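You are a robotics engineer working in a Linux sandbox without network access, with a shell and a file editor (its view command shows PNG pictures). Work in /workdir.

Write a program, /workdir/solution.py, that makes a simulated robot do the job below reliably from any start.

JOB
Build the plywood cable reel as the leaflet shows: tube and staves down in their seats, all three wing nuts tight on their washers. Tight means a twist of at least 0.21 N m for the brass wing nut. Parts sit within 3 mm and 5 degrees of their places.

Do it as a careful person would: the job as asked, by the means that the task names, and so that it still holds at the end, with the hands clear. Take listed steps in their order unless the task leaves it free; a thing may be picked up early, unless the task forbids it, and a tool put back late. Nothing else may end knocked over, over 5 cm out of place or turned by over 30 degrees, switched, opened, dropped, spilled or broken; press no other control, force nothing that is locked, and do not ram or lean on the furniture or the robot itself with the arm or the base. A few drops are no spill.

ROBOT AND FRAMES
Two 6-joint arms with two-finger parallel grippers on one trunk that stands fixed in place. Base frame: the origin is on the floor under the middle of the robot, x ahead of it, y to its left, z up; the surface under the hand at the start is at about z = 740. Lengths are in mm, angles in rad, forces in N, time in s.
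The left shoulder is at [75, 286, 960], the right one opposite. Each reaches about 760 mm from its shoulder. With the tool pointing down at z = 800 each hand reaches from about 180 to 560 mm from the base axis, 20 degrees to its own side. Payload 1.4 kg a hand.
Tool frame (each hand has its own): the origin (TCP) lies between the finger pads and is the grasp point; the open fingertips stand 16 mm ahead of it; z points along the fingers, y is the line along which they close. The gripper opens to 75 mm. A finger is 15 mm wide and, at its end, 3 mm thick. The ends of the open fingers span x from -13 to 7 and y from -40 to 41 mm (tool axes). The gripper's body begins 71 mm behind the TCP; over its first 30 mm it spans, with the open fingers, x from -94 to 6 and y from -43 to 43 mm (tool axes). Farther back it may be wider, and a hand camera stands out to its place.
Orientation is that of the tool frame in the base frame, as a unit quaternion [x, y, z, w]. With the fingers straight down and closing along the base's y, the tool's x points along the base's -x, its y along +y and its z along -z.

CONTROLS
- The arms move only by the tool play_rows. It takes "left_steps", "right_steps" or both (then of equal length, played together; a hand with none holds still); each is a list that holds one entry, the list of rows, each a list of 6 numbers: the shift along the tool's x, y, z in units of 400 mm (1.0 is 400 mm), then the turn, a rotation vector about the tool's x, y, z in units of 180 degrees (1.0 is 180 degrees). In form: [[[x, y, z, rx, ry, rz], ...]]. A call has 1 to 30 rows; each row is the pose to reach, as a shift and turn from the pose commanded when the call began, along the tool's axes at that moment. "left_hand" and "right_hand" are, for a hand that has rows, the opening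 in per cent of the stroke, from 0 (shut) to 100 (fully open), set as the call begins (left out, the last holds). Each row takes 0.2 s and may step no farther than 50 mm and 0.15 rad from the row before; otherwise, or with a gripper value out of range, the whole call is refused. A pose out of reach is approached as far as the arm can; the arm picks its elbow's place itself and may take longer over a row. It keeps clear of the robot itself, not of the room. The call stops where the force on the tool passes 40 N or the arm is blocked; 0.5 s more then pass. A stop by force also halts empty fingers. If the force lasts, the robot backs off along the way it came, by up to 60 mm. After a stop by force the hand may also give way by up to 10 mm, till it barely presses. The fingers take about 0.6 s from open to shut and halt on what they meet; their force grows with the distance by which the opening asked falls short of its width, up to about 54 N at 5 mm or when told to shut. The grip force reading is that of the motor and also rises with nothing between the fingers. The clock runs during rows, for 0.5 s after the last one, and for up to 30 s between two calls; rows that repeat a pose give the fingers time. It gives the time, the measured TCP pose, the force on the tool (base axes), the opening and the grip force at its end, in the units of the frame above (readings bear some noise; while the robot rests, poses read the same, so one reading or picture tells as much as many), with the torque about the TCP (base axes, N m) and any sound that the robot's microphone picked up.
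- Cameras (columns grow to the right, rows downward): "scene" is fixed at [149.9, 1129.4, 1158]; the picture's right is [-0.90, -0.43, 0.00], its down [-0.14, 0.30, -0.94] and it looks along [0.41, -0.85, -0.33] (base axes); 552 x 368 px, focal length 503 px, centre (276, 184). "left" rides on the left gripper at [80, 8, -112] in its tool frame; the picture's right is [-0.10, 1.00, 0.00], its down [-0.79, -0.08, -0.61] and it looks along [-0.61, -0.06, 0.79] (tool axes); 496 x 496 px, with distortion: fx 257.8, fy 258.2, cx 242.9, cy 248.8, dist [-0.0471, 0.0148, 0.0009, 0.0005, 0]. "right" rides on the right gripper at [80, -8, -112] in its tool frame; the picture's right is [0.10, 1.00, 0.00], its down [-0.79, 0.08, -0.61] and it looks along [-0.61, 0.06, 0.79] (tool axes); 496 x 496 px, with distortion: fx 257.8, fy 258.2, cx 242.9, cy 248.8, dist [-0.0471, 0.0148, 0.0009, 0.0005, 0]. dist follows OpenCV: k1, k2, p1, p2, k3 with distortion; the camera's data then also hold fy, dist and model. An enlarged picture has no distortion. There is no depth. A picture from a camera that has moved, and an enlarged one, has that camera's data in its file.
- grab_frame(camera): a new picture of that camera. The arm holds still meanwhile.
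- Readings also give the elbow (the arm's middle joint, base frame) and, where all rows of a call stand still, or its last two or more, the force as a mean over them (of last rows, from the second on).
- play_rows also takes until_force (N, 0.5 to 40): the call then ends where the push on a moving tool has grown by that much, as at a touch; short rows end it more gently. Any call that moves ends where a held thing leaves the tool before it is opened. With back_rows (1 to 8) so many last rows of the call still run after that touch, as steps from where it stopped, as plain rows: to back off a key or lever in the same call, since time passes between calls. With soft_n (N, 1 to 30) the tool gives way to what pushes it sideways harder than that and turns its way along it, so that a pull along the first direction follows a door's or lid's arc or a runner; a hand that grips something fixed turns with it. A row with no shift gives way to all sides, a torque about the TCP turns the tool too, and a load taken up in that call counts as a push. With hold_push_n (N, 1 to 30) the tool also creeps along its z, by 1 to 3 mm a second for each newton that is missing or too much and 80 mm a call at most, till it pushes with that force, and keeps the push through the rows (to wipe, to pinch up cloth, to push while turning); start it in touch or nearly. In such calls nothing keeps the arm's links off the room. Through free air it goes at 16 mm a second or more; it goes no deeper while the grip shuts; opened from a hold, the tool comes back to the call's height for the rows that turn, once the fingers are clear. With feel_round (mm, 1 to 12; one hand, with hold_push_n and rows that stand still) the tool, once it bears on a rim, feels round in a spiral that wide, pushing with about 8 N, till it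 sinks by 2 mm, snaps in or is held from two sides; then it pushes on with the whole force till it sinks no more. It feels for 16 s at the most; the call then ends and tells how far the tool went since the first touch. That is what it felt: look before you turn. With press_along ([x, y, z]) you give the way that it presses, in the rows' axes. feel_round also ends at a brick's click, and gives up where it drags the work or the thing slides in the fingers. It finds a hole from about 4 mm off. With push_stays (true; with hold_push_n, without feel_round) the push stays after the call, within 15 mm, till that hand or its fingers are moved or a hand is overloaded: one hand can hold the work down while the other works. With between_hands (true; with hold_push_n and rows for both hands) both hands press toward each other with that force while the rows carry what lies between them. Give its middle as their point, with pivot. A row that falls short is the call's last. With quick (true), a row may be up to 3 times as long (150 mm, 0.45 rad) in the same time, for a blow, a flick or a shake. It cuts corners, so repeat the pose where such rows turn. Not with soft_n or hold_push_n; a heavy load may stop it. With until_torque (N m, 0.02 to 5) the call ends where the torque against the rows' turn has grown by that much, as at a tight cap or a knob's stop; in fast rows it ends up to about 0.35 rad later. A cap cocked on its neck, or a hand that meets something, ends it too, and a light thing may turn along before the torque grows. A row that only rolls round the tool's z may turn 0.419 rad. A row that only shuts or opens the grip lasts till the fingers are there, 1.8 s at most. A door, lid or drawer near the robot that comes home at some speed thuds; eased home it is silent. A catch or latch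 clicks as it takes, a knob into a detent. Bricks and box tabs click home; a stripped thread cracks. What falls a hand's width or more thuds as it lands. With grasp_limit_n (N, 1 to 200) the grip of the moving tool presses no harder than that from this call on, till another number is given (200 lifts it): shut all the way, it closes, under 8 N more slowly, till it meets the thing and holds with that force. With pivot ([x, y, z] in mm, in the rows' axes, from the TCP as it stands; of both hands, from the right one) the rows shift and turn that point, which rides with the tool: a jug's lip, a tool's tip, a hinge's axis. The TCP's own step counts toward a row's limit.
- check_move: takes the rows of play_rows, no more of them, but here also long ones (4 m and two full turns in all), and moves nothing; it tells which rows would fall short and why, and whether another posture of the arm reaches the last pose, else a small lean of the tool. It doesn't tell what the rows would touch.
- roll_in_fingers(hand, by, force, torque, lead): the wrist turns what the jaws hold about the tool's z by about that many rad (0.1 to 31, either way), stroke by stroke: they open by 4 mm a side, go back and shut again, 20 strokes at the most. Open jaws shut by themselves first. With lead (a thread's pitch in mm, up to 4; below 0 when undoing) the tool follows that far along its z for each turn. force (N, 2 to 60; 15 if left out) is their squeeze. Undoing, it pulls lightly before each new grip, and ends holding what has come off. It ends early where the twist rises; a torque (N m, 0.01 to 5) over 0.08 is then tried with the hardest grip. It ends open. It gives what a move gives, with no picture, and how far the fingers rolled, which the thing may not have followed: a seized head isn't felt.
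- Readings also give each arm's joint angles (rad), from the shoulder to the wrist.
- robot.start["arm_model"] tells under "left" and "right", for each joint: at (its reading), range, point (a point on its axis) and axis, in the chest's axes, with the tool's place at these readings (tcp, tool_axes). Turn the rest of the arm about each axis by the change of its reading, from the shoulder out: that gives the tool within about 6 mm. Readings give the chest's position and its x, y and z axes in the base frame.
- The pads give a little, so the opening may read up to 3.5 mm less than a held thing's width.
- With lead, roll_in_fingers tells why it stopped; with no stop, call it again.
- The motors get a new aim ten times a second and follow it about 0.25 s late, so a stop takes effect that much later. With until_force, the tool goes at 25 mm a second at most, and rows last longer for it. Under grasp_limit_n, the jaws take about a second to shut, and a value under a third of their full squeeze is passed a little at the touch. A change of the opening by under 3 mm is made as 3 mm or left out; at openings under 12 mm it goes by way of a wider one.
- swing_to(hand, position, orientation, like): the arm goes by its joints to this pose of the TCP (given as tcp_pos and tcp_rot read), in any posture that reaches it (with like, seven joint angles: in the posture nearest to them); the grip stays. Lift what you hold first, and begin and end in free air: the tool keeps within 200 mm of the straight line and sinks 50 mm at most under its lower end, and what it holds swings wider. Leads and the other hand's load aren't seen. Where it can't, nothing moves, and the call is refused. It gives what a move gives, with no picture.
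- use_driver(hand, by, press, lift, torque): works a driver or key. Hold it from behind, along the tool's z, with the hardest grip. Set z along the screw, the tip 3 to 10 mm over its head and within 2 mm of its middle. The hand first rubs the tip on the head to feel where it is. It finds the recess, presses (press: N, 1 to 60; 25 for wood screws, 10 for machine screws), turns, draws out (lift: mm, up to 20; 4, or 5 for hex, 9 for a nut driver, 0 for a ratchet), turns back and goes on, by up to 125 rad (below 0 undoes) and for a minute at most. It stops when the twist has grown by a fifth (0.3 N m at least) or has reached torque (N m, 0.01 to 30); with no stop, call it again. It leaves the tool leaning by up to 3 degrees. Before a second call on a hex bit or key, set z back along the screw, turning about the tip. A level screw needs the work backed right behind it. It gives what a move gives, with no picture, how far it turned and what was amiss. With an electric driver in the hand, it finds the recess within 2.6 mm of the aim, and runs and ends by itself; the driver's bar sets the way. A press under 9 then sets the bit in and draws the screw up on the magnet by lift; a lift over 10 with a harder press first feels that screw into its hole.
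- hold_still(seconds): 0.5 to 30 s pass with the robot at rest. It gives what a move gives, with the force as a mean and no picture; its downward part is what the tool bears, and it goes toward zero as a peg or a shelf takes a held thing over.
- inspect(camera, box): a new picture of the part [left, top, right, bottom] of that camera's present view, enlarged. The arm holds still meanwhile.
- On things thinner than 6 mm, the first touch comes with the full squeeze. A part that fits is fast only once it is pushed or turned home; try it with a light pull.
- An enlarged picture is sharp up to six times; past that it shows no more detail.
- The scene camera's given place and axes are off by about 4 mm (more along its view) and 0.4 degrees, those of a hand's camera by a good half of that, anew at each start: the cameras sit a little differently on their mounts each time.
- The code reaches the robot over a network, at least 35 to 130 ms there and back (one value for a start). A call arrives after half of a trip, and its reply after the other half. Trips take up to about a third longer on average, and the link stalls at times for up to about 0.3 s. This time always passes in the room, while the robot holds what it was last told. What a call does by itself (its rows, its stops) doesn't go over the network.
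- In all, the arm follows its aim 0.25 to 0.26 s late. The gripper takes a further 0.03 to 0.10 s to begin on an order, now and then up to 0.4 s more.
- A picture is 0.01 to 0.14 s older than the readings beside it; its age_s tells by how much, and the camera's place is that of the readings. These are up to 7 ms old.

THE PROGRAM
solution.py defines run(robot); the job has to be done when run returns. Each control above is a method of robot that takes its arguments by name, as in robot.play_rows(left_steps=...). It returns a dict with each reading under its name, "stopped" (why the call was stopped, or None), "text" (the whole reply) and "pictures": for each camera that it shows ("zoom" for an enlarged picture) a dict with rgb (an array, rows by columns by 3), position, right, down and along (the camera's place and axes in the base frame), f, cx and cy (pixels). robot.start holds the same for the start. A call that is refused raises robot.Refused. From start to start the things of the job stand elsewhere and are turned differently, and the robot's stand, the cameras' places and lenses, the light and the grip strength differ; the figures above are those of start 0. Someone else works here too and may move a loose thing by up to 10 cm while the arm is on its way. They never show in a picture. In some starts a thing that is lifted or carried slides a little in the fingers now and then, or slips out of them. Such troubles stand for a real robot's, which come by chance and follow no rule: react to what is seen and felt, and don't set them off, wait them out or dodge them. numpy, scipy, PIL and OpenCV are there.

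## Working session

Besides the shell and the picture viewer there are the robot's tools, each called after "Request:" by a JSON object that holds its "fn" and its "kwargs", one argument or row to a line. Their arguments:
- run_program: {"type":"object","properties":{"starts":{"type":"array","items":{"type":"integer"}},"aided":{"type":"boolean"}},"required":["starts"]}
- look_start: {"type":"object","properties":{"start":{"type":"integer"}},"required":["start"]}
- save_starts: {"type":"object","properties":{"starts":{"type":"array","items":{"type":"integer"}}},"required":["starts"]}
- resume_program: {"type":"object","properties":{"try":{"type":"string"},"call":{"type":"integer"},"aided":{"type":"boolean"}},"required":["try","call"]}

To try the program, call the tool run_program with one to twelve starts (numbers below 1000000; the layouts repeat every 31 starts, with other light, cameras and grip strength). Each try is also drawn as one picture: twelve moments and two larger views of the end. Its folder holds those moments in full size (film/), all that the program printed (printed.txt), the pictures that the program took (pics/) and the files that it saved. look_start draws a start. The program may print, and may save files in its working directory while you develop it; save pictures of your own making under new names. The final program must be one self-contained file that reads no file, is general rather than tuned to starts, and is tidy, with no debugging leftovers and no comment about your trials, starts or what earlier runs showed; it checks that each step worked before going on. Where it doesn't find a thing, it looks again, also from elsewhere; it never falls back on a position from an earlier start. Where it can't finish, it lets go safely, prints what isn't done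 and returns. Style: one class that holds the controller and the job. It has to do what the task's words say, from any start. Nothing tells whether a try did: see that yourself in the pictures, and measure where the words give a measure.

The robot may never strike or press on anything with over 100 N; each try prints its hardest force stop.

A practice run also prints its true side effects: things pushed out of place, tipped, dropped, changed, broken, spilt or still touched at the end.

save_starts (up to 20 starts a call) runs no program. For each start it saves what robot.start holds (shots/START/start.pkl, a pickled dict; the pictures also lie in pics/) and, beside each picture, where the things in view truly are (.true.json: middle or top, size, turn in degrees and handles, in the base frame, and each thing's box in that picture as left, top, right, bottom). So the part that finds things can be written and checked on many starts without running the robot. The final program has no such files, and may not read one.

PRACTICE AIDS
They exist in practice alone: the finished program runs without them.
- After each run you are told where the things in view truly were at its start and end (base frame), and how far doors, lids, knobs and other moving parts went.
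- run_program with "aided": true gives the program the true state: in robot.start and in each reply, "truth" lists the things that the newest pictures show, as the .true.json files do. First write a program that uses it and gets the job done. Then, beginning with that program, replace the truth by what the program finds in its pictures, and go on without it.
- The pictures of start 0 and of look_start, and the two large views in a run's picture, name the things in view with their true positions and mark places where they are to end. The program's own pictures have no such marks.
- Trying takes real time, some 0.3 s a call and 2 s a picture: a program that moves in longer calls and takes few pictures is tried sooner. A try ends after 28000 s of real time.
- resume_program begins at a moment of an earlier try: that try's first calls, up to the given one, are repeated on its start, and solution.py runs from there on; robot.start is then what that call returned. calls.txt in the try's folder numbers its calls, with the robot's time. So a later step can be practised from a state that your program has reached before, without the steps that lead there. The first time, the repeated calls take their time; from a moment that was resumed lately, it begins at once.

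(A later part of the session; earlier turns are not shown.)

```bash
cd /workdir; cat src/h_handle.py
```

```text
    # ------------------------------------------------------------ handling

    def touch_down(self, hand, goal, allowed, via=(), clearance=0.0):
        """Lowers the tool onto a pose at which it, or what it holds, meets a surface; it is aimed some clearance higher."""
        above = self.poised(hand, goal, clearance)
        self.glide(hand, [*via, self.poised(hand, above)])
        self.settle(hand, above, allowed, tries=5)
        self.lower(hand, (self.pose(hand) - goal)[2, 3] + 7)

    def withdraw(self, hand):
        """Leaves a tight place by the way that led into it."""
        arm = self.arms[hand]
        way, arm.way_out = arm.way_out, []
        if way and joint_slack(self.solve(hand, np.array(way))).min() > -0.02:
            self.glide(hand, way, free=False)
        elif way:
            self.lower(hand, min(-5, (self.pose(hand) - way[-1])[2, 3]))

    def expect(self, hand, name):
        """Makes sure that a loose thing is about where it is thought to be."""
        if self.look(hand, [name])[name] is False:
            self.things[name].lost = True
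            self.things[name].absent.append(self.centre(name))
            raise Trouble(f"the {name} is not where it was")

    def grasp(self, hand, name, grasp):
        """Shuts the jaws on a thing. Gives False, without touching it, where it turns out to lie otherwise than planned."""
        arm, thing, planned = self.arms[hand], self.things[name], self.lying(name)
        self.travel(hand, self.approach(name, planned, grasp.pose)[0], grasp.opening)
        self.expect(hand, name)
        change = untwist(invert(planned @ grasp.pose) @ self.lying(name) @ grasp.pose)
        if norm(change[:3]) > 12 or norm(change[3:]) > 0.2:
            return False
        hover, near, goal = self.approach(name, self.lying(name), grasp.pose)
        arm.way_out, arm.clear = [near, hover], grasp.opening
        if thing.kind == "top":
            self.glide(hand, [near])
            self.look(hand, [name])
            near, goal = self.approach(name, self.pose(name), grasp.pose)[1:]
            self.glide(hand, [goal], step=4)
            self.settle(hand, goal, (1.5, 1.5, 0.04, 0.04), FINGERTIP * UP)
        elif grasp.floor:
            for via in ([near], [], []):
                self.touch_down(hand, goal, (1.2, None, 0.02, 0.04), via, RIB * (thing.kind == "washer"))
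                if grasp.width is None:
                    break
                self.expect(hand, name)
                goal = self.lying(name) @ grasp.pose
                if abs(spot(invert(self.pose(hand)) @ goal, FINGERTIP * UP)[0]) < 2.3:
                    break
                self.note_step(name, "regrasp", spot(invert(self.pose(hand)) @ goal, FINGERTIP * UP))  # dev
        else:
            self.glide(hand, [near, goal])
            self.settle(hand, goal, (1.5, 4, 0.03, 0.04), tries=4)
            self.look(hand, [name])
        self.set_jaws(hand, grasp.shut, NUT_GRIP if thing.kind == "nut" else FULL_GRIP)
        thing.grasp, thing.hand, thing.taken_at, thing.taken_from = grasp, hand, self.pose(hand), self.pose(name)
        if not self.grips_well(hand, grasp):
            self.set_jaws(hand, grasp.opening)
            raise Trouble(f"the jaws missed the {name}")
        return True

    def holds(self, hand, grasp):
        """Whether anything keeps the jaws from where they were sent."""
        return abs(self.arms[hand].opening - grasp.shut) > (3.0 if grasp.shut else 1.0)

    def grips_well(self, hand, grasp):
        return self.holds(hand, grasp) and (grasp.width is None or abs(self.arms[hand].opening - grasp.width) < 5.5)

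    def pick(self, move, name):
        hand, grasp, thing = move.hand, move.grasp, self.things[name]
        thing.failed.append(move.index)
        if self.grasp(hand, name, grasp):
            self.reparent(name, hand)
            self.arms[hand].held = name
            if grasp.width is None or not np.allclose(grasp.pose @ grasp.held, EYE):
                self.anchor(name, hand, grasp.held, self.finger_spread(name, 3, 1, 0.03, 0.1))
            self.loosen(name, self.finger_spread(name, 1.5 if thing.kind == "top" else 0.5, 1.2, 0.025, 0.04))
            self.withdraw(hand)
            self.check_hold(hand)
        thing.failed.pop()

    def check_hold(self, hand):
        """Makes sure that the hand still has its thing, and sees how it sits in the fingers."""
        name = self.arms[hand].held
        grasp = self.things[name].grasp
        if not self.holds(hand, grasp):
            raise Trouble(f"the {name} has left the fingers")
        if not self.grips_well(hand, grasp):
            raise Trouble(f"the {name} has shifted in the fingers")
        if grasp.width is not None and self.look(hand, [name])[name] is False:
            self.loosen(name, 6 * self.slack(name))
            if self.look(hand, [name])[name] is False:
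                print(f"the {name} doesn't look right in the fingers")

    def let_go(self, hand, parent=None):
        """Opens the jaws on a thing that is borne by something else now, and withdraws."""
        arm = self.arms[hand]
        name, grasp = arm.held, invert(self.nodes[arm.held].pose)
        self.reparent(name, parent)
        arm.held = None
        arm.way_out = self.approach(name, self.pose(name), grasp)[1::-1]
        self.release(hand, self.things[name].grasp.opening)
        self.withdraw(hand)

    def leave(self, hand, pose, doubt):
        """Lets go of a thing that should come to rest at a pose; out of a rough grasp it may fall any way."""
        name = self.arms[hand].held
        thing = self.things[name]
        self.let_go(hand)
        self.anchor(name, None, pose, self.room_spread(name, pose, doubt, 0.7, 0.01, doubt / thing.shape.radius))
        thing.lost = thing.grasp.width is None

    def put(self, move, name):
        """Sets the held thing down on a free spot."""
        hand = move.hand
        self.travel(hand, self.approach(name, move.place, invert(self.nodes[name].pose))[0])
        self.check_hold(hand)
        hover, near, goal = self.approach(name, move.place, invert(self.nodes[name].pose))
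        self.arms[hand].way_out = [near, hover]
        self.touch_down(hand, goal, (3, None, 0.025, 0.06), [near])
        self.leave(hand, shift(*(self.pose(name) - move.place)[:2, 3]) @ move.result, 2)

    def put_back(self, hand):
        """Returns the held thing to where it was picked up."""
        arm = self.arms[hand]
        thing = self.things[arm.held]
        hover, near, goal = (shift(z=height) @ thing.taken_at for height in (HOVER, 0.4 * HOVER, 0))
        self.travel(hand, hover)
        arm.way_out = [near, hover]
        self.touch_down(hand, goal, (3, None, 0.05, 0.1), [near])
        self.leave(hand, thing.taken_from, 4)

    def search(self, name):
        """Pictures a thing's last place from more and more sides, then the whole table. Yields the pictures and their reach."""
        near = self.centre(name)
        close_by = np.r_[near[:2], self.floor_under(name, near)] + polar(75, HEADINGS)
        offsets = {hand: near[:2] - self.nodes[hand + " base"].pose[:2, 3] for hand in SIDE if not self.arms[hand].held}
        hands = sorted(offsets, key=lambda hand: norm(offsets[hand]))
        views = [self.shoot(hand) for hand in SIDE if hand not in hands]
        for hand, side in [(hands[0], 0.2), (hands[0], -0.2), (hands[-1], 0.0)]:
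            distance, heading = norm(offsets[hand]), np.arctan2(offsets[hand][1], offsets[hand][0]) + side
            radius = np.clip(distance - 110, 240, 440)
            tool = pointing(polar(radius, heading, 25), heading, (radius - 240) / 450, 2 * side)
            self.travel(hand, self.nodes[hand + " base"].pose @ tool, 75)
            views.append(self.shoot(hand))
            if self.things[name].shape.radius < 30:
                views.append(self.shoot(hand, close_by))
            if side <= 0:
                yield views, 140
        for hand in SIDE:
            self.park(hand)
        yield views + self.survey_pictures(), np.inf

    def locate(self, name, hidden=()):
        """Searches for a thing that is not where it was. Some other things may be left out of account."""
        near = self.centre(name)
        self.things[name].lost = True
        for views, reach in self.search(name):
            if kind_of(name) == "nut" and self.cover() == "top" and self.find_on_rod(views, name):
                return
            for other in hidden:
                self.things[other].lost = True
            found = self.find(views, name, self.stances(name, True), near[:2], reach, 0.65 if reach < np.inf else 0.55)
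            for other in hidden:
                self.things[other].lost = False
            if found:
                return
        raise Trouble(f"the {name} is nowhere to be seen")

    def note_seat(self, name, seat):
        """Notes that a part which got away has fallen into a seat."""
        thing = self.things[name]
        thing.seat = invert(self.pose("reel")) @ seat
        thing.hand = min(SIDE, key=lambda hand: norm((seat - self.nodes[hand + " base"].pose)[:2, 3]))

    def find_on_rod(self, views, name):
        """Looks whether a nut has fallen onto a free rod."""
        for seat in self.seats(name)[::len(HEADINGS)]:
            quality, pose = self.try_place(views, name, shift(z=5) @ seat, 1.0, 2.5, 0.02)
            if quality > 0.33:
                rod = self.nearest_rod(seat)
                self.register(name, invert(self.pose(rod)) @ pose, np.ones(6), rod)
                height, angle = self.nut_state(name, rod)
                self.anchor(name, rod, shift(z=np.clip(height, NUT_HOME, -4)) @ turn("z", angle), [0.3, 0.3, 2, 0.01, 0.01, 0.3])
                self.note_seat(name, seat)
                return True
        return False

    def find_in_seat(self, name):
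        seats, pose = self.seats(name), self.pose(name)
        seats = seats[norm(spot(seats, self.things[name].shape.centre) - self.centre(name)) < 4]
        if len(seats) and pose[2, 2] > 0.9:
            self.note_seat(name, seats[(seats[:, :3, 0] @ pose[:3, 0]).argmax()])

    def nearest_rod(self, pose):
        return min((f"rod {k}" for k in range(3)), key=lambda rod: norm((self.pose(rod) - pose)[:2, 3]))

    def locate_reel(self):
        """Searches for the reel by the flange that shows, and keeps all that is mounted on it in place."""
        shape, before, cover = self.shapes["reel"], self.pose("reel"), self.pose(self.cover())
        self.register("flange", cover, np.ones(6))
        try:
            self.locate("flange", [name for name in self.others(None) if self.rides(name, "reel")])
        finally:
            del self.things["flange"]
        poses = self.pose("flange") @ turn("z", THIRDS) @ invert(cover) @ before
        pose = standing(shape, poses[(poses[:, :2, 0] @ before[:2, 0]).argmax()], shape.rests[0], TABLE)
        self.anchor("reel", None, pose, self.room_spread("reel", pose, 2, 0.5, 0.002, 0.02))
        self.things["reel"].lost = False
        self.stationed = norm((pose - before)[:2, 3]) < 20

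    def rides(self, name, carrier):
        return name == carrier or name in self.nodes and self.rides(self.nodes[name].parent, carrier)

    def recover(self):
        """After trouble: notes what has left the fingers, and gets the hands out of tight places."""
        for hand, arm in self.arms.items():
            if arm.held and not self.holds(hand, self.things[arm.held].grasp):
                name, arm.held = arm.held, None
                self.reparent(name, None)
                self.things[name].lost = True
            try:
                if arm.way_out and not arm.held:
                    self.release(hand, arm.clear)
                self.withdraw(hand)
            except Trouble as trouble:
                print(trouble)

    def bring(self, name, to_seat=True):
        """Brings a part to its seat, or just out of the reel's way, by as many picks and puts as that takes."""
        thing, troubles, balks, aside = self.things[name], 0, 0, False
        for _ in range(30):
            sought = thing.lost
            try:
                if balks > 1 and self.nodes[name].parent in SIDE:
                    balks = 0
                    self.put_back(thing.hand)
                if to_seat and not self.stationed and self.nodes[name].parent not in SIDE:
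                    self.station_reel()
                if thing.lost:
                    self.locate(name)
                    if to_seat and thing.kind != "nut":
                        self.find_in_seat(name)
                if thing.checked or aside:
                    return
                if thing.seat is not None:
                    (self.tighten if thing.kind == "nut" else self.check_seat)(thing.hand, name)
                    continue
                move = self.next_move(name, self.seats(name) if to_seat else None)
                if self.nodes[name].parent != move.hand:
                    self.pick(move, name)
                elif move.last and to_seat:
                    self.mount(move, name)
                else:
                    self.put(move, name)
                    aside = move.last
            except MISHAPS as trouble:
                print(trouble)
                troubles += 3 if sought and thing.lost else 1
                self.recover()
                if self.nodes[name].parent in SIDE:
                    thing.balks.append(thing.hand)
                    balks += 1
                if troubles > 8:
                    break
        raise Trouble(f"the {name} could not be brought to its place")

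    # ------------------------------------------------------------ mounting

    def cover(self):
        """The flange that shows from above."""
        return "reel" if self.things["top"].seat is None else "top"

    def sight(self, hand, name, guide, seat, whole=False, aside=False):
        """Observes the held part together with what it is to go onto; aside, from the scene camera too."""
        shape = self.things[name].shape
        foot = shape.outline[shape.outline[:, 2] < shape.low[2] + 25]
        points = np.vstack([carry(self.pose(name), foot), carry(self.pose(guide) @ seat, foot)])
        if whole:
            points = np.vstack([points, carry(self.pose("reel"), self.shapes["reel"].outline)])
        names = [other for other in self.others(name) if self.nodes[other].parent == "reel"
                 and (whole or self.things[other].kind in ("rod", "hub", "top"))]
        names = [self.cover()] + [other for other in names if other != self.cover()] + [name]
        seen = self.look(hand, names, points)
        if seen[name] is False:
            self.check_hold(hand)
        if aside and seen[self.cover()] is not False:
            self.look("scene", names, points)
        return seen

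    def aim(self, hand, name, guide, seat, miss):
        """Poises the held part over the point where it meets its guide. Gives the point of the tool that it leads with."""
        seating, shape = SEATINGS[self.things[name].kind], self.things[name].shape
        level, tilt, yaw = seating.aim
        for count in range(3):
            self.sight(hand, name, guide, seat, aside=count < 2)
            goal = self.pose(guide) @ seat @ shift(*miss[:2], seating.guide) @ turn("z", miss[2]) @ invert(self.nodes[name].pose)
            focus = spot(self.nodes[name].pose, np.r_[shape.centre[:2], shape.low[2]])
            loose = 1 + 0.25 * count
            if not self.settle(hand, goal, (level * loose, None, tilt * loose, yaw * loose), focus, 5):
                break
        return focus

    def height_over(self, name, guide, seat):
        shape = self.things[name].shape
        return (spot(self.pose(name), shape.centre) - spot(self.pose(guide) @ seat, shape.centre))[2]

    def mount(self, move, name):
        """Puts the held part into its seat and lets go of it; a nut is started on its thread."""
        hand, thing, arm = move.hand, self.things[name], self.arms[move.hand]
        seating, guide = SEATINGS[thing.kind], self.nearest_rod(move.place) if thing.kind in ("washer", "nut") else "reel"
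        seat = invert(self.pose(guide)) @ move.place

        def entry():
            return [pose @ invert(self.nodes[name].pose) for pose in self.entry(name, self.pose(guide) @ seat)]

        self.travel(hand, entry()[0])
        self.check_hold(hand)
        if self.sight(hand, name, guide, seat, whole=True)[self.cover()] is False:
            self.locate_reel()
            raise Trouble("the reel was not where it had been")
        arm.way_out = entry()[1::-1]
        meeting = self.pose(guide) @ seat @ shift(z=seating.guide) @ invert(self.nodes[name].pose)
        self.glide(hand, [entry()[1], self.poised(hand, meeting)])
        for attempt in range(5):
            focus = self.aim(hand, name, guide, seat, self.rng.normal(size=3) * [0.7, 0.7, 0.008] * (attempt > 1))
            self.lower(hand, self.height_over(name, guide, seat) - seating.guide + (6 if thing.kind == "nut" else 11), focus)
            sunk = seating.guide - self.height_over(name, guide, seat)
            if sunk < 4.5 and thing.kind != "nut":
                self.loosen(name, self.finger_spread(name, max(0.3, -sunk / 2), 0.1, 0.01, 0.02))
                self.sight(hand, name, guide, seat, aside=True)
                self.note_step(name, "touched", sunk)  # dev
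                sunk = seating.guide - self.height_over(name, guide, seat)
            self.note_step(name, "lowered", sunk)  # dev
            if sunk > 2.5 if thing.kind != "nut" else sunk > 1 and self.start_thread(hand, name, guide, focus):
                break
            self.lower(hand, -POISE - max(0, sunk), focus)
        else:
            raise Trouble(f"the {name} doesn't go in")
        if thing.kind != "nut":
            self.glide(hand, [entry()[-1]], step=3, free=False, press=3 + 9.81 * thing.shape.mass, focus=focus)
            self.note_step(name, "pressed", self.height_over(name, guide, seat))  # dev
            if thing.kind in ("tube", "stave") and self.height_over(name, guide, seat) > 2.7:
                raise Trouble(f"the {name} sticks above its seat")
        thing.seat = invert(self.pose("reel")) @ self.pose(guide) @ seat
        if thing.kind == "nut":
            self.reparent(name, guide)
            arm.held = None
        else:
            self.let_go(hand, "reel")

    def check_seat(self, hand, name):
        """Looks whether a part is down in its seat; if not, it counts as loose again."""
        thing = self.things[name]
        self.anchor(name, "reel", thing.seat, self.room_spread(name, thing.seat, 0.8, 1.5, 0.012, 0.012))
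        doubt = self.room_spread(name, self.pose(name), 3, 4, 0.05, 0.04)
        frame = "reel" if name == "top" else self.cover()
        seen = False
        for points in (carry(self.pose(frame), self.things[frame].shape.outline), None):
            view = self.shoot(hand, self.surroundings(name) if points is None else points)
            for other in self.others(name):
                if other == frame or self.things[other].kind in ("rod", "hub") and self.nodes[other].parent == "reel":
                    self.observe(view, other, self.slack(other))
            seen = self.observe(view, name, doubt) or seen
        moves = carry(self.nodes[name].pose, thing.shape.outline) - carry(thing.seat, thing.shape.outline)
        self.note_step(name, "seated", seen, untwist(invert(thing.seat) @ self.nodes[name].pose) * [1, 1, 1, 57, 57, 57], moves[:, 2].max())  # dev
        if not seen or moves[:, 2].max() > 2.5 or norm(moves.mean(0)) > 2.8:
            self.reparent(name, None)
            thing.seat, thing.lost = None, not seen
            raise Trouble(f"the {name} is not down in its seat")
        thing.checked = True
```

```bash
cd /workdir; cat src/i_nuts.py src/j_job.py; cat dev/t_all.py
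```

```text
    # ------------------------------------------------------------ wing nuts

    def swing(self, hand, rod, height, angles, grasp):
        """The joint readings at which the tool holds a nut on a rod, at a height over the rod's tip and at some angles."""
        return self.solve(hand, self.pose(rod) @ shift(z=height) @ turn("z", angles) @ grasp)

    def nut_state(self, name, rod):
        """The height of a nut over a rod's tip, and its angle."""
        pose = invert(self.pose(rod)) @ self.pose(name)
        return pose[2, 3], np.arctan2(pose[1, 0], pose[0, 0])

    def start_thread(self, hand, name, rod, focus):
        """Turns the held nut on the rod's tip with a light push. Gives whether it has sunk onto the thread."""
        grasp, (height, start) = invert(self.nodes[name].pose), self.nut_state(name, rod)
        path = self.swing(hand, rod, height, start - np.linspace(0, PI, 13), grasp)
        for _ in range(2):
            self.play({hand: path}, free=False, press=4, focus=focus)
            self.look(hand, ["hub", name], carry(self.pose(rod), polar(35, HEADINGS)))
            self.note_step(name, "started", self.nut_state(name, rod)[0])  # dev
            if self.nut_state(name, rod)[0] < -3.8:
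                return True
            self.play({hand: path[::-1]}, free=False, press=4, focus=focus)
        return False

    def stroke_range(self, hand, rod, grasp):
        """The angles between which the hand can turn a nut on a rod."""
        angles = np.arange(0, 4 * PI, 0.03)
        runs = ndimage.label(joint_slack(self.swing(hand, rod, -8, angles, grasp)) > 0.04)[0]
        angles = angles[runs == np.bincount(runs, minlength=2)[1:].argmax() + 1]
        if len(angles) < 80:
            raise Trouble(f"the hand can't turn a nut on the {rod}")
        return max(angles[0], (angles[0] + angles[-1] - PI) / 2), angles[-1]

    def watch_nut(self, hand, name, turned):
        """Sees where a nut has got to after it was turned by some angle."""
        rod = self.nodes[name].parent
        height, angle = self.nut_state(name, rod)
        pose = shift(z=max(NUT_HOME, height - turned * PITCH / (2 * PI))) @ turn("z", angle - turned)
        self.anchor(name, rod, pose, [0.15, 0.15, 0.4, 0.006, 0.006, 0.25])
        return self.look_at_nut(hand, name)

    def look_at_nut(self, hand, name):
        washers = [other for other in self.others(name) if kind_of(other) == "washer"]
        points = carry(self.pose(self.nodes[name].parent), polar(45, HEADINGS))
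        return self.look(hand, ["top", "hub", *washers, name], points)[name]

    def wrist_twist(self, hand):
        """The torque with which the wrist turns what it holds clockwise, less the wrist's own friction."""
        arm = self.arms[hand]
        lag, friction = (STIFFNESS[5] * (command - arm.q)[5] for command in (arm.command, self.lead(hand, arm.q, 1.0)))
        return (lag + arm.torque[2]) / 2 - friction

    def tighten(self, hand, name):
        """Turns a nut that is started on its rod until the twist is well above what is asked, and sees that it is down."""
        arm, rod = self.arms[hand], self.nodes[name].parent
        low, high = self.stroke_range(hand, rod, self.things[name].shape.grasps[0].pose)
        if norm((self.pose(hand) - self.pose(rod))[:3, 3]) > 35:
            angle = self.square_angle(name, high)
            self.travel(hand, shift(z=HOVER) @ self.nut_tool(name, angle), WING_CLEARANCE)
            self.look_at_nut(hand, name)
            self.glide(hand, [shift(z=25) @ self.nut_tool(name, angle)])
        try:
            turned = self.run_down(hand, name, low, high)
        finally:
            arm.way_out, arm.clear = [shift(z=lift) @ self.pose(hand) for lift in (25, HOVER)], WING_CLEARANCE
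        self.release(hand, WING_CLEARANCE)
        self.withdraw(hand)
        self.watch_nut(hand, name, turned)
        if self.nut_state(name, rod)[0] > NUT_HOME + 1.2:
            raise Trouble(f"the {name} binds above its washer")
        self.things[name].checked = True

    def nut_tool(self, name, angles):
        """The poses of the tool that hold a nut low on its boss at some angles, with the fingertips clear of the washer."""
        rod = self.nodes[name].parent
        height = max(self.nut_state(name, rod)[0] + 0.5, NUT_HOME + 2)
        return self.pose(rod) @ shift(z=height) @ turn("z", angles) @ self.things[name].shape.grasps[0].pose

    def square_angle(self, name, high, turned=0.0):
        """The angle near the start of a stroke at which the jaws shut square to the wings, once these have turned on."""
        angle = self.nut_state(name, self.nodes[name].parent)[1] - turned
        return min(high, high + 0.7 - (high + 0.7 - angle) % PI)

    def run_down(self, hand, name, low, high):
        """Turns a nut by strokes between two angles, at the end in short steps. Gives how far the last stroke went."""
        thing, rod = self.things[name], self.nodes[name].parent

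        def hand_angle():
            pose = invert(self.pose(rod) @ turn("z", high - PI / 2)) @ self.pose(hand) @ invert(thing.shape.grasps[0].pose)
            return high - PI / 2 + np.arctan2(pose[1, 0], pose[0, 0])

        def swing_to(goal, **options):
            angles = np.linspace(now, goal, int(abs(goal - now) / 0.4) + 2)
            self.play({hand: self.solve(hand, self.nut_tool(name, angles[1:]))}, **options)
            return goal

        def check_grip():
            if self.arms[hand].opening < 8.5:
                raise Trouble(f"the fingers slip off the {name}")

        now, turned, twist_now, unseen, slips = hand_angle(), 0.0, 0.0, 0, 0
        for _ in range(30):
            self.release(hand, WING_CLEARANCE)
            now = swing_to(self.square_angle(name, high, turned), quick=True)
            unseen = 0 if self.watch_nut(hand, name, turned) else unseen + 1
            if unseen > 1:
                thing.seat, thing.lost = None, True
                raise Trouble(f"the {name} is not on its rod")
            if abs(self.square_angle(name, high) - now) > 0.25:
                now = swing_to(self.square_angle(name, high), quick=True)
            self.settle(hand, self.nut_tool(name, now), (2.0, 1.2, 0.06, 0.3), FINGERTIP * UP, tries=2)
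            start, height = now, self.nut_state(name, rod)[0]
            try:
                self.set_jaws(hand, 0, NUT_GRIP)
                check_grip()
                if height > NUT_HOME + 1.6 * PITCH:
                    now = swing_to(low, free=False, quick=True, press=4)
                while now > low + 0.01 and twist_now < TIGHT:
                    step = np.clip((TIGHT + 0.06 - twist_now) / NUT_STIFFNESS, 0.15, 0.8)
                    now = swing_to(max(low, now - step), free=False, press=4)
                    check_grip()
                    twist_now = self.wrist_twist(hand)
                    self.note_step(name, "twist", twist_now, self.arms[hand].opening)  # dev
            except Trouble:
                now, slips = hand_angle(), slips + 1
                if slips > 5:
                    raise
            turned = start - now
            self.note_step(name, "stroke", height, turned, self.arms[hand].opening)  # dev
            if twist_now >= TIGHT:
                return turned
        raise Trouble(f"the {name} doesn't come tight")

    # ------------------------------------------------------------ the job

    def survey_pictures(self):
        """Pictures of the whole table, from the empty hands high above it and from the scene camera."""
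        views, hands = [], [hand for hand in SIDE if not self.arms[hand].held]
        for stations in zip(*(SURVEY_STATIONS[hand] for hand in hands)):
            paths = {}
            for hand, (heading, radius, height, lean, roll) in zip(hands, stations):
                goal = arm_joints(pointing(polar(radius, heading, height - 960), heading, lean, roll))
                paths[hand] = self.paced(np.array([self.arms[hand].q, goal]), 30, 15)
            self.play(paths, opening=75)
            views += [self.shoot(hand) for hand in hands]
        return views + [self.shoot("scene")]

    def stances(self, name, fallen):
        """The ways in which a thing may lie: its rest, the height of its floor, and how loose its tilt is."""
        kind = kind_of(name)
        rests, deck = self.shapes[kind].rests, TABLE + PLY
        if fallen and self.things["top"].seat is not None:
            deck = self.pose("top")[2, 3]
        if kind == "flange":
            return [(rests[0], deck - PLY, 0.004)]
        if kind == "top":
            floors = [TABLE + REST_HEIGHT] + fallen * [TABLE + 5, deck + 125, deck + ROD_TOP - 8]
            return [(rests[0], floor, 0.12) for floor in floors]
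        if kind in ("washer", "nut"):
            floors = [TABLE + 2, TABLE + 10] + ([deck + 1] if deck > TABLE + PLY else [])
            usual = [(rest, floor, 0.04) for floor in floors for rest in rests] + [(rests[0], TABLE + 3, 0.3)]
            return [(rests[0], TABLE + BOARD + RIB, 0.01)] * (kind == "washer") + usual
        if kind == "reel" or not fallen:
            return [(rests[0], TABLE, 0.002 if kind == "reel" else 0.004)]
        return [(rest, floor, tilt) for floor, tilt in ((TABLE + 2, 0.07), (TABLE + 10, 0.15), (deck + 6, 0.12)) for rest in rests]

    def survey(self):
        """Finds the parts and maps the table. What stays hidden is searched for again when it is needed."""
        views = self.survey_pictures()
        for name in PARTS:
            if not self.find(views, name, self.stances(name, False)):
                self.register(name, shift(450, 0, TABLE), np.ones(6))
                self.things[name].lost = True
            if name == "washer 2":
                self.place_board()
        self.map_table(views)
        for k, place in enumerate(ROD_PLACES):
            self.register(f"rod {k}", shift(*place + ROD_TOP * UP), [0.2, 0.2, 0.4, 0.002, 0.002, 0.001], "reel")

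    def seats(self, name):
        """The poses in the room at which a part may be mounted."""
        kind = kind_of(name)
        yaws = {"stave": np.zeros(1), "top": THIRDS, "hub": THIRDS}.get(kind, HEADINGS)
        places = [EYE]
        if kind == "stave":
            places = turn("z", THIRDS + PI / 3)
        elif kind in ("washer", "nut"):
            places = [shift(*self.nodes[f"rod {k}"].pose[:2, 3]) for k in range(3)]
        taken = [thing.seat for thing in self.things.values() if thing.kind == kind and thing.seat is not None]
        seats = np.array([shift(z=SEATINGS[kind].height) @ place @ turn("z", yaw) for place in places for yaw in yaws])
        centre = self.shapes[kind].centre
        return self.pose("reel") @ seats[[all(norm(spot(seat, centre) - spot(other, centre)) > 20 for other in taken)
                                          for seat in seats]]

    def choose_station(self):
        """The nearest free place for the reel at which the left hand can turn a nut on each rod, and what is in the way."""
        here, base = self.centre("reel")[:2], self.nodes["left base"].pose[:2, 3]
        places = np.vstack([here, np.stack(np.meshgrid(np.arange(280, 560, 8.0), np.arange(-60, 460, 8.0)), -1).reshape(-1, 2)])
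        drags, radii = norm(places - here), norm(places - base)
        sweeps = np.where(drags > 0, SWEEP - 20 + np.minimum(drags / 6, 20), 0)
        farthest = norm(places[:, None] - here + carry(self.pose("reel"), ROD_PLACES)[:, :2] - base).max(1)
        costs = drags / 60 + (np.maximum(farthest - FARTHEST_ROD, 0) / 9) ** 2 + (np.maximum(330 - radii, 0) / 20) ** 2
        costs += 2 * (drags > 0) + (np.maximum(140 - self.inland[map_cells(places)], 0) / 15) ** 2 * (drags > 0)
        costs += np.where(self.off_rest[map_cells(places)] < sweeps, 1000, 0)
        blockers = {}
        for name in self.others("reel"):
            if self.nodes[name].parent is None:
                outline = carry(self.pose(name), self.things[name].shape.outline)[:, None, :2]
                overlap = sweeps - segment_distance(outline, here, places).min(0)
                if kind_of(name) in ("board", "washer", "top"):
                    costs += (np.maximum(overlap, 0) / 3) ** 2
                else:
                    blockers[name] = overlap > 0
                    costs += 4 * blockers[name]
        best = costs.argmin()
        return places[best], [name for name, blocks in blockers.items() if blocks[best]]

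    def drag_reel(self, place):
        """Pulls the reel over the table by one of its rods."""
        bare = all(thing.seat is None for thing in self.things.values())
        grasps = [grasp for grasp in self.shapes["reel"].grasps if grasp.final == bare]
        poses = np.array([grasp.pose for grasp in grasps])
        start, way = self.pose("reel"), np.r_[place - self.centre("reel")[:2], 0]
        leading = unit((start @ poses - start)[:, :2, 3]) @ unit(way[:2])
        costs = {hand: 4 * (1 - leading) + sum(self.move_cost(hand, "reel", shift(*share * way) @ start, poses, grasps[0].opening)
                                               for share in (0, 0.5, 1.1)) for hand in SIDE}
        hand = min(SIDE, key=lambda hand: costs[hand].min())
        if np.isinf(costs[hand].min()):
            raise Trouble("no way to pull the reel")
        grasp = grasps[costs[hand].argmin()]
        if self.grasp(hand, "reel", grasp):
            before = self.pose(hand)
            try:
                self.glide(hand, [shift(*way + 6 * unit(way)) @ before], step=5, free=False, press=1.5)
            finally:
                pose = shift(*(self.pose(hand) - before)[:2, 3]) @ self.pose("reel")
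                self.anchor("reel", None, pose, self.room_spread("reel", pose, 3 + norm(way) / 20, 0.5, 0.002, norm(way) / 600))
                self.arms[hand].way_out = self.approach("reel", self.pose(hand), EYE)[1::-1]
            self.release(hand, grasp.opening)
            self.withdraw(hand)
            if not self.look(hand, [self.cover()])[self.cover()]:
                self.locate_reel()

    def station_reel(self):
        """Brings the bottom flange to where the left hand can work all three rods from above."""
        for _ in range(5):
            try:
                if self.things["reel"].lost:
                    self.locate_reel()
                place, blockers = self.choose_station()
                if norm(place - self.centre("reel")[:2]) < 14:
                    break
                self.kept = self.centre("reel")[:2], place
                for name in blockers:
                    self.bring(name, to_seat=False)
                self.drag_reel(place)
            except Trouble as trouble:
                print(trouble)
                self.recover()
            finally:
                self.kept = None
        self.stationed = True

    def shaded(self, name):
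        """Whether neither hand could get at a thing once the top flange is on."""
        pose, costs = self.lying(name), []
        grasps = [grasp for grasp in self.things[name].shape.grasps if pose[2, :3] @ grasp.up > 0.97]
        tools = np.stack(self.approach(name, pose, np.array([grasp.pose for grasp in grasps])), 1)
        for margin in (0, 30):
            self.register("top shadow", shift(z=SEATINGS["top"].height + margin), np.full(6, 1e-3), "reel")
            costs.append([self.path_cost(hand, tools, grasps[-1].opening, PARTS[1:]) for hand in SIDE])
        del self.things["top shadow"]
        return np.max(costs, 0).min() > 7

    def clear_shade(self):
        """Moves the nuts that the finished reel would put out of reach."""
        for name in self.others(None):
            if kind_of(name) == "nut" and self.shaded(name):
                try:
                    self.bring(name, to_seat=False)
                except Trouble as trouble:
                    print(trouble)

    def do_step(self, kind):
        """Mounts all parts of a kind, the nearest first. One that gives trouble is tried again after the others."""
        names = sorted((name for name in PARTS if kind_of(name) == kind), key=lambda name: self.centre(name)[0])
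        for last_round in (False, True):
            for name in names:
                if not self.things[name].checked:
                    try:
                        self.bring(name)
                    except Trouble as trouble:
                        if last_round or any(arm.held for arm in self.arms.values()):
                            raise
                        print(trouble)

    def finish(self):
        """Sets down what is still in a hand and takes both hands clear."""
        for hand, arm in self.arms.items():
            try:
                self.recover()
                if arm.held:
                    self.put_back(hand)
                self.park(hand)
            except Trouble as trouble:
                print(trouble)

    def build(self):
        try:
            for hand in SIDE:
                self.resync(hand)
            self.survey()
            self.station_reel()
            self.clear_shade()
            for kind in SEATINGS:
                self.do_step(kind)
        except (*MISHAPS, self.robot.Refused) as trouble:
            print(trouble)
        self.finish()
        undone = [name for name in PARTS[1:] if name not in self.things or not self.things[name].checked]
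        print("not done: " + ", ".join(undone) if undone else "the reel is built and its nuts are tight")


def run(robot):
    ReelBuilder(robot).build()
def run(robot):
    b = Dev(Recorder(robot))
    try:
        b.build()
    except Exception:
        traceback.print_exc(limit=-4)
    finally:
        b.dump()
```

```bash
cd /workdir; cat src/d_estimate.py; cat dev/ed.py; grep -n "MISHAPS" src/*.py
```

```text
# ---------------------------------------------------------------- the controller and the job

class Trouble(Exception):
    """A step did not work."""


MISHAPS = Trouble, np.linalg.LinAlgError

# A joint truly stands at its reading plus six terms: offset, flex under weight, gain, backlash against the motor,
# backlash against weight, and a rest that changes as the arm moves.
JOINT_ERROR_SPREAD = np.array([[30, 30, 35, 40, 40, 60], [0.1, 3, 4, 6, 6, 6], [10] * 6, [2, 1.5, 1.5, 1.5, 1.5, 1.5],
                               [0.1, 3, 2, 2, 2, 2], [1.0, 1.0, 1.2, 1.5, 1.5, 1.5]]) / 1000
MIDDLE_JOINTS = np.array([0, 0.4, 0.2, 0.7, 0, 0])
# Per joint, the lead of the command: bias, friction, friction per N m of weight, share of the load's pull.
LAG_GUESS = np.array([[0, 0.005, 0, 1], [-0.004, 0.003, 0.0021, 0.9], [-0.004, 0.008, 0.0015, 0.9],
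                      [0, 0.009, 0.008, 0.9], [0, 0.008, 0, 1], [0, 0.010, 0, 1]])
LAG_SPREAD = np.array([[0.003, 0.002, 0.0003, 0.25]] * 6)
PLAY = 0.002
PULSE_GAIN = np.array([0.4, 0.55, 0.6, 0.4, 0.35, 0.4])
PULSE_NOISE = np.array([0.0012, 0.0025, 0.0025, 0.0008, 0.0008, 0.0008])
JOINT_SETS = np.array([[number >> j & 1 for j in range(6)] for number in range(1, 64)], float)
PICTURE_NOISE = np.array([0.1, 0.1, 0.1, 0.001, 0.001, 0.001])
# Heading, radius, height, lean and roll of the tool.
SURVEY_STATIONS = {
    "left": [(-0.75, 300, 1000, 0.1, 0.2), (-0.6, 420, 1020, 0.42, -0.2), (-0.25, 350, 1020, 0.25, 0.0),
             (0.0, 430, 1010, 0.45, 0.25), (0.5, 360, 1020, 0.3, -0.3), (0.1, 260, 1000, 0.05, 0.0)],
    "right": [(0.0, 260, 1000, 0.05, 0.0), (-0.1, 430, 1010, 0.45, -0.25), (0.25, 350, 1020, 0.25, 0.0),
              (0.4, 430, 1010, 0.45, 0.2), (0.85, 420, 1020, 0.45, 0.0), (0.7, 300, 1000, 0.1, -0.2)]}
MAP_STEP = 4.0
MAP_AXES = np.arange(150, 830, MAP_STEP), np.arange(-620, 860, MAP_STEP)
OTHER = {"left": "right", "right": "left"}
JOINT_LEVERS = np.array([400, 400, 350, 240, 200, 120])
PARK_HEADINGS = np.array([0.6, 0.9, 0.3, 1.15])
PLATFORM_FRONT = 125.0
TRUNK_CORNER = np.array([86.0, 95.0])
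# The front and top of the space round the platform that the robot's own guard keeps the arms out of.
GUARD_CORNER = np.array([174.0, 858.0])
REST_HEIGHT = 25.0
TRANSIT_GAP = 25.0
HOVER = 50.0
POISE = 6.0
SWEEP = 160.0
FARTHEST_ROD = 420.0
REGRASP_COST = 8.0
FULL_GRIP, NUT_GRIP = 200, 30
# A nut's thread, its height over the rod's tip when it meets the washer, and the twist (N m) for each rad beyond that.
PITCH = 1.0
NUT_HOME = -11.0
NUT_STIFFNESS = 0.5
TIGHT = 0.41
WING_CLEARANCE = 41.0
# Per kind: the height of the seat over the reel, how far above it the part first meets its guide, how closely it has to
# be aimed there (level, tilt, yaw), and the way in (outward, upward), which ends where the part is let go.
SEATINGS = {kind: SimpleNamespace(height=height, guide=guide, aim=aim, entry=entry)
            for kind, height, guide, aim, entry in [
                ("tube", -GROOVE, GROOVE, (0.5, 0.025, 1.0), [(0, 45), (0, 22), (0, 0)]),
                ("stave", -GROOVE, GROOVE, (0.5, 0.025, 0.01), [(25, 35), (0, 22), (0, 0)]),
                ("top", 132, 27, (0.6, 0.015, 0.012), [(0, 60), (0, 43), (0, 0)]),
                ("hub", 132, 15, (0.5, 0.02, 0.012), [(0, 48), (0, 30), (0, 0)]),
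                ("washer", 134, 13, (0.7, 0.1, 1.0), [(0, 45), (0, 28), (0, RIB)]),
                ("nut", 136, 11, (0.7, 0.03, 0.1), [(0, 42), (0, 25), (0, 2)])]}
PARTS = ["reel", "top", "stave 0", "stave 1", "stave 2", "hub", "tube", "washer 0", "washer 1", "washer 2", "nut 0", "nut 1",
         "nut 2"]
KINDS = {"reel": reel_shape, "top": top_shape, "stave": stave_shape, "hub": hub_shape, "tube": tube_shape,
         "washer": washer_shape, "board": board_shape, "ribs": ribs_shape, "nut": nut_shape, "rod": rod_shape,
         "flange": flange_shape}


def map_cells(places):
    return tuple(np.clip(np.rint((places[..., i] - axis[0]) / MAP_STEP).astype(int), 0, len(axis) - 1)
                 for i, axis in enumerate(MAP_AXES))


def strain(q):
    """The cost of coming near the end of a joint, or near the straight elbow, where small moves can't be controlled."""
    return 4 * np.clip(1 - joint_slack(q) / 0.3, 0, 1) ** 2 + 40 * np.fmax(-0.62 - q[..., 2], 0) ** 2


class ReelBuilder:
    """Keeps one joint estimate of the arms' errors and the things' poses, and builds the reel with it."""

    def __init__(self, robot):
        self.robot = robot
        self.rng = np.random.default_rng(0)
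        self.shapes = {kind: make() for kind, make in KINDS.items()}
        self.covariance = np.zeros((0, 0))
        self.nodes, self.things, self.arms, self.lenses, self.whites = {}, {}, {}, {}, {}
        self.kept, self.stationed = None, False
        self.inland = np.ones([len(axis) for axis in MAP_AXES])
        for hand, side in SIDE.items():
            self.anchor(hand + " base", None, shift(60, 300 * side, 960), [5, 5, 4, 0.01, 0.014, 0.005])
            q, base = self.joint_reading(robot.start, hand), shift(60, 300 * side, 960)
            mount = invert(base @ arm_frames(q)[6]) @ stated_pose(robot.start["pictures"][hand])
            self.anchor(hand + " camera", hand, mount, [1.5, 1.5, 1.5, 0.003, 0.003, 0.003])
            self.arms[hand] = SimpleNamespace(
                base=base, mount=mount, pictures=1, q=q, command=q, way=np.zeros(6), extra=np.zeros((6, 2)), held=None, way_out=[], clear=75,
                opening=robot.start[hand + "_opening"], errors=np.zeros((6, 6)), at=self.extend(36),
                lag=LAG_GUESS.copy(), lag_spread=np.array([np.diag(row ** 2) for row in LAG_SPREAD]))
            self.covariance[self.arms[hand].at, self.arms[hand].at] = np.diag(JOINT_ERROR_SPREAD.ravel() ** 2)
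        self.anchor("scene camera", None, stated_pose(robot.start["pictures"]["scene"]), [3, 3, 6, 0.005, 0.005, 0.005])
        for camera, picture in robot.start["pictures"].items():
            self.lenses[camera] = make_view(camera, picture)

    # ------------------------------------------------------------ the estimate

    def extend(self, count):
        self.covariance = np.pad(self.covariance, (0, count))
        return slice(len(self.covariance) - count, len(self.covariance))

    def anchor(self, name, parent, pose, spread):
        """Starts the estimate of a pose over its parent afresh; spread is a covariance or six deviations."""
        at = self.nodes[name].at if name in self.nodes else self.extend(6)
        self.nodes[name] = SimpleNamespace(parent=parent, pose=pose, at=at)
        self.covariance[at] = self.covariance[:, at] = 0
        self.covariance[at, at] = spread if np.ndim(spread) == 2 else np.diag(np.square(spread))

    def loosen(self, name, spread):
        at = self.nodes[name].at
        self.covariance[at, at] += spread

    def error_terms(self, hand, q):
        arm = self.arms[hand]
        torque = sum(weight_torques(q, *self.load(hand)))
        return np.stack(np.broadcast_arrays(1.0, torque, q - MIDDLE_JOINTS, arm.way, np.tanh(torque / 0.05), 1.0), -2)

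    def true_joints(self, hand, q):
        return q + (self.error_terms(hand, q) * self.arms[hand].errors).sum(-2)

    def load(self, hand):
        """The mass in the hand, and its place in the tool's frame."""
        name = self.arms[hand].held
        if name is None:
            return 0.0, np.zeros(3)
        return self.things[name].shape.mass, spot(self.nodes[name].pose, self.things[name].shape.centre)

    def linearised(self, name):
        """The pose of a hand, camera or thing in the room, and how its twist follows the estimate's errors."""
        if name is None:
            return EYE, np.zeros((6, len(self.covariance)))
        if name in SIDE:
            arm = self.arms[name]
            terms = self.error_terms(name, arm.q)
            q = arm.q + (terms * arm.errors).sum(0)
            parent, own, at = name + " base", arm_frames(q)[6], arm.at
            effect = (arm_screws(q)[:, None] * terms).reshape(6, 36)
        else:
            node = self.nodes[name]
            parent, own, at, effect = node.parent, node.pose, node.at, np.eye(6)
        pose, slope = self.linearised(parent)
        slope = adjoint(invert(own)) @ slope
        slope[:, at] += effect
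        return pose @ own, slope

    def pose(self, name):
        if name is None:
            return EYE
        if name in SIDE:
            return self.nodes[name + " base"].pose @ arm_frames(self.true_joints(name, self.arms[name].q))[6]
        return self.pose(self.nodes[name].parent) @ self.nodes[name].pose

    def centre(self, name):
        return spot(self.pose(name), self.things[name].shape.centre)

    def relative(self, name, frame):
        (pose, slope), (frame_pose, frame_slope) = self.linearised(name), self.linearised(frame)
        pose = invert(frame_pose) @ pose
        return pose, slope - adjoint(invert(pose)) @ frame_slope

    def reparent(self, name, parent):
        """Lets the thing ride with another parent from now on."""
        pose, slope = self.relative(name, parent)
        node = self.nodes[name]
        node.parent, node.pose = parent, pose
        self.covariance[node.at] = slope @ self.covariance
        self.covariance[:, node.at] = self.covariance @ slope.T

    def absorb(self, name, frame, measured, information):
        """Corrects the estimate by a measured pose of a thing in a frame."""
        noise = np.diag(PICTURE_NOISE ** 2)
        information = information @ np.linalg.inv(np.eye(6) + noise @ information)
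        applied = np.zeros(len(self.covariance))
        for _ in range(3):
            pose, slope = self.relative(name, frame)
            lever = self.covariance @ slope.T
            gain = lever @ np.linalg.solve(np.eye(6) + information @ slope @ lever, information)
            step = gain @ (untwist(invert(pose) @ measured) + slope @ applied) - applied
            applied += step
            for node in self.nodes.values():
                node.pose = node.pose @ twist(step[node.at])
            for arm in self.arms.values():
                arm.errors += step[arm.at].reshape(6, 6)
        self.covariance -= gain @ lever.T
        self.covariance = (self.covariance + self.covariance.T) / 2

    def set_joints(self, hand, q):
        """Notes new joint readings; the farther a joint has turned, the less is known of its unexplained error."""
        arm = self.arms[hand]
        moved = np.abs(q - arm.q)
        keep = np.exp(-(moved + 0.3 * moved.max()) / 0.4 - 0.03 * np.minimum(moved / 0.003, 1))
        at = np.arange(arm.at.stop - 6, arm.at.stop)
        self.covariance[at] *= keep[:, None]
        self.covariance[:, at] *= keep
        self.covariance[at, at] += (1 - keep ** 2) * JOINT_ERROR_SPREAD[5] ** 2
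        arm.errors[5] *= keep
        arm.q = q

    @staticmethod
    def joint_reading(reply, hand):
        side = SIDE[hand]
        q = (np.delete(reply[hand + "_joint angles"], 2) - np.array([0, 0, PI / 2, 0, PI / 2, 0])) * [-side, 1, 1, 1, side, -side]
        tool = shift(60, 300 * side, 960) @ arm_frames(q)[6]
        slope = tool[:3, :3] @ arm_screws(q)[:3]
        return q + slope.T @ np.linalg.solve(slope @ slope.T + 350.0 ** 2 * np.eye(3) / 4, reply[hand + "_tcp_pos"] - tool[:3, 3])

def sub(f,a,b,n=1):
    f='/workdir/src/'+f if not f.startswith(('/','src','dev')) else f
    s=open(f).read(); assert s.count(a)>=1,(f,a); assert n==0 or s.count(a)==n,(f,a,s.count(a)); open(f,'w').write(s.replace(a,b))
src/d_estimate.py:7:MISHAPS = Trouble, np.linalg.LinAlgError
src/h_handle.py:258:            except MISHAPS as trouble:
src/j_job.py:184:        except (*MISHAPS, self.robot.Refused) as trouble:
```

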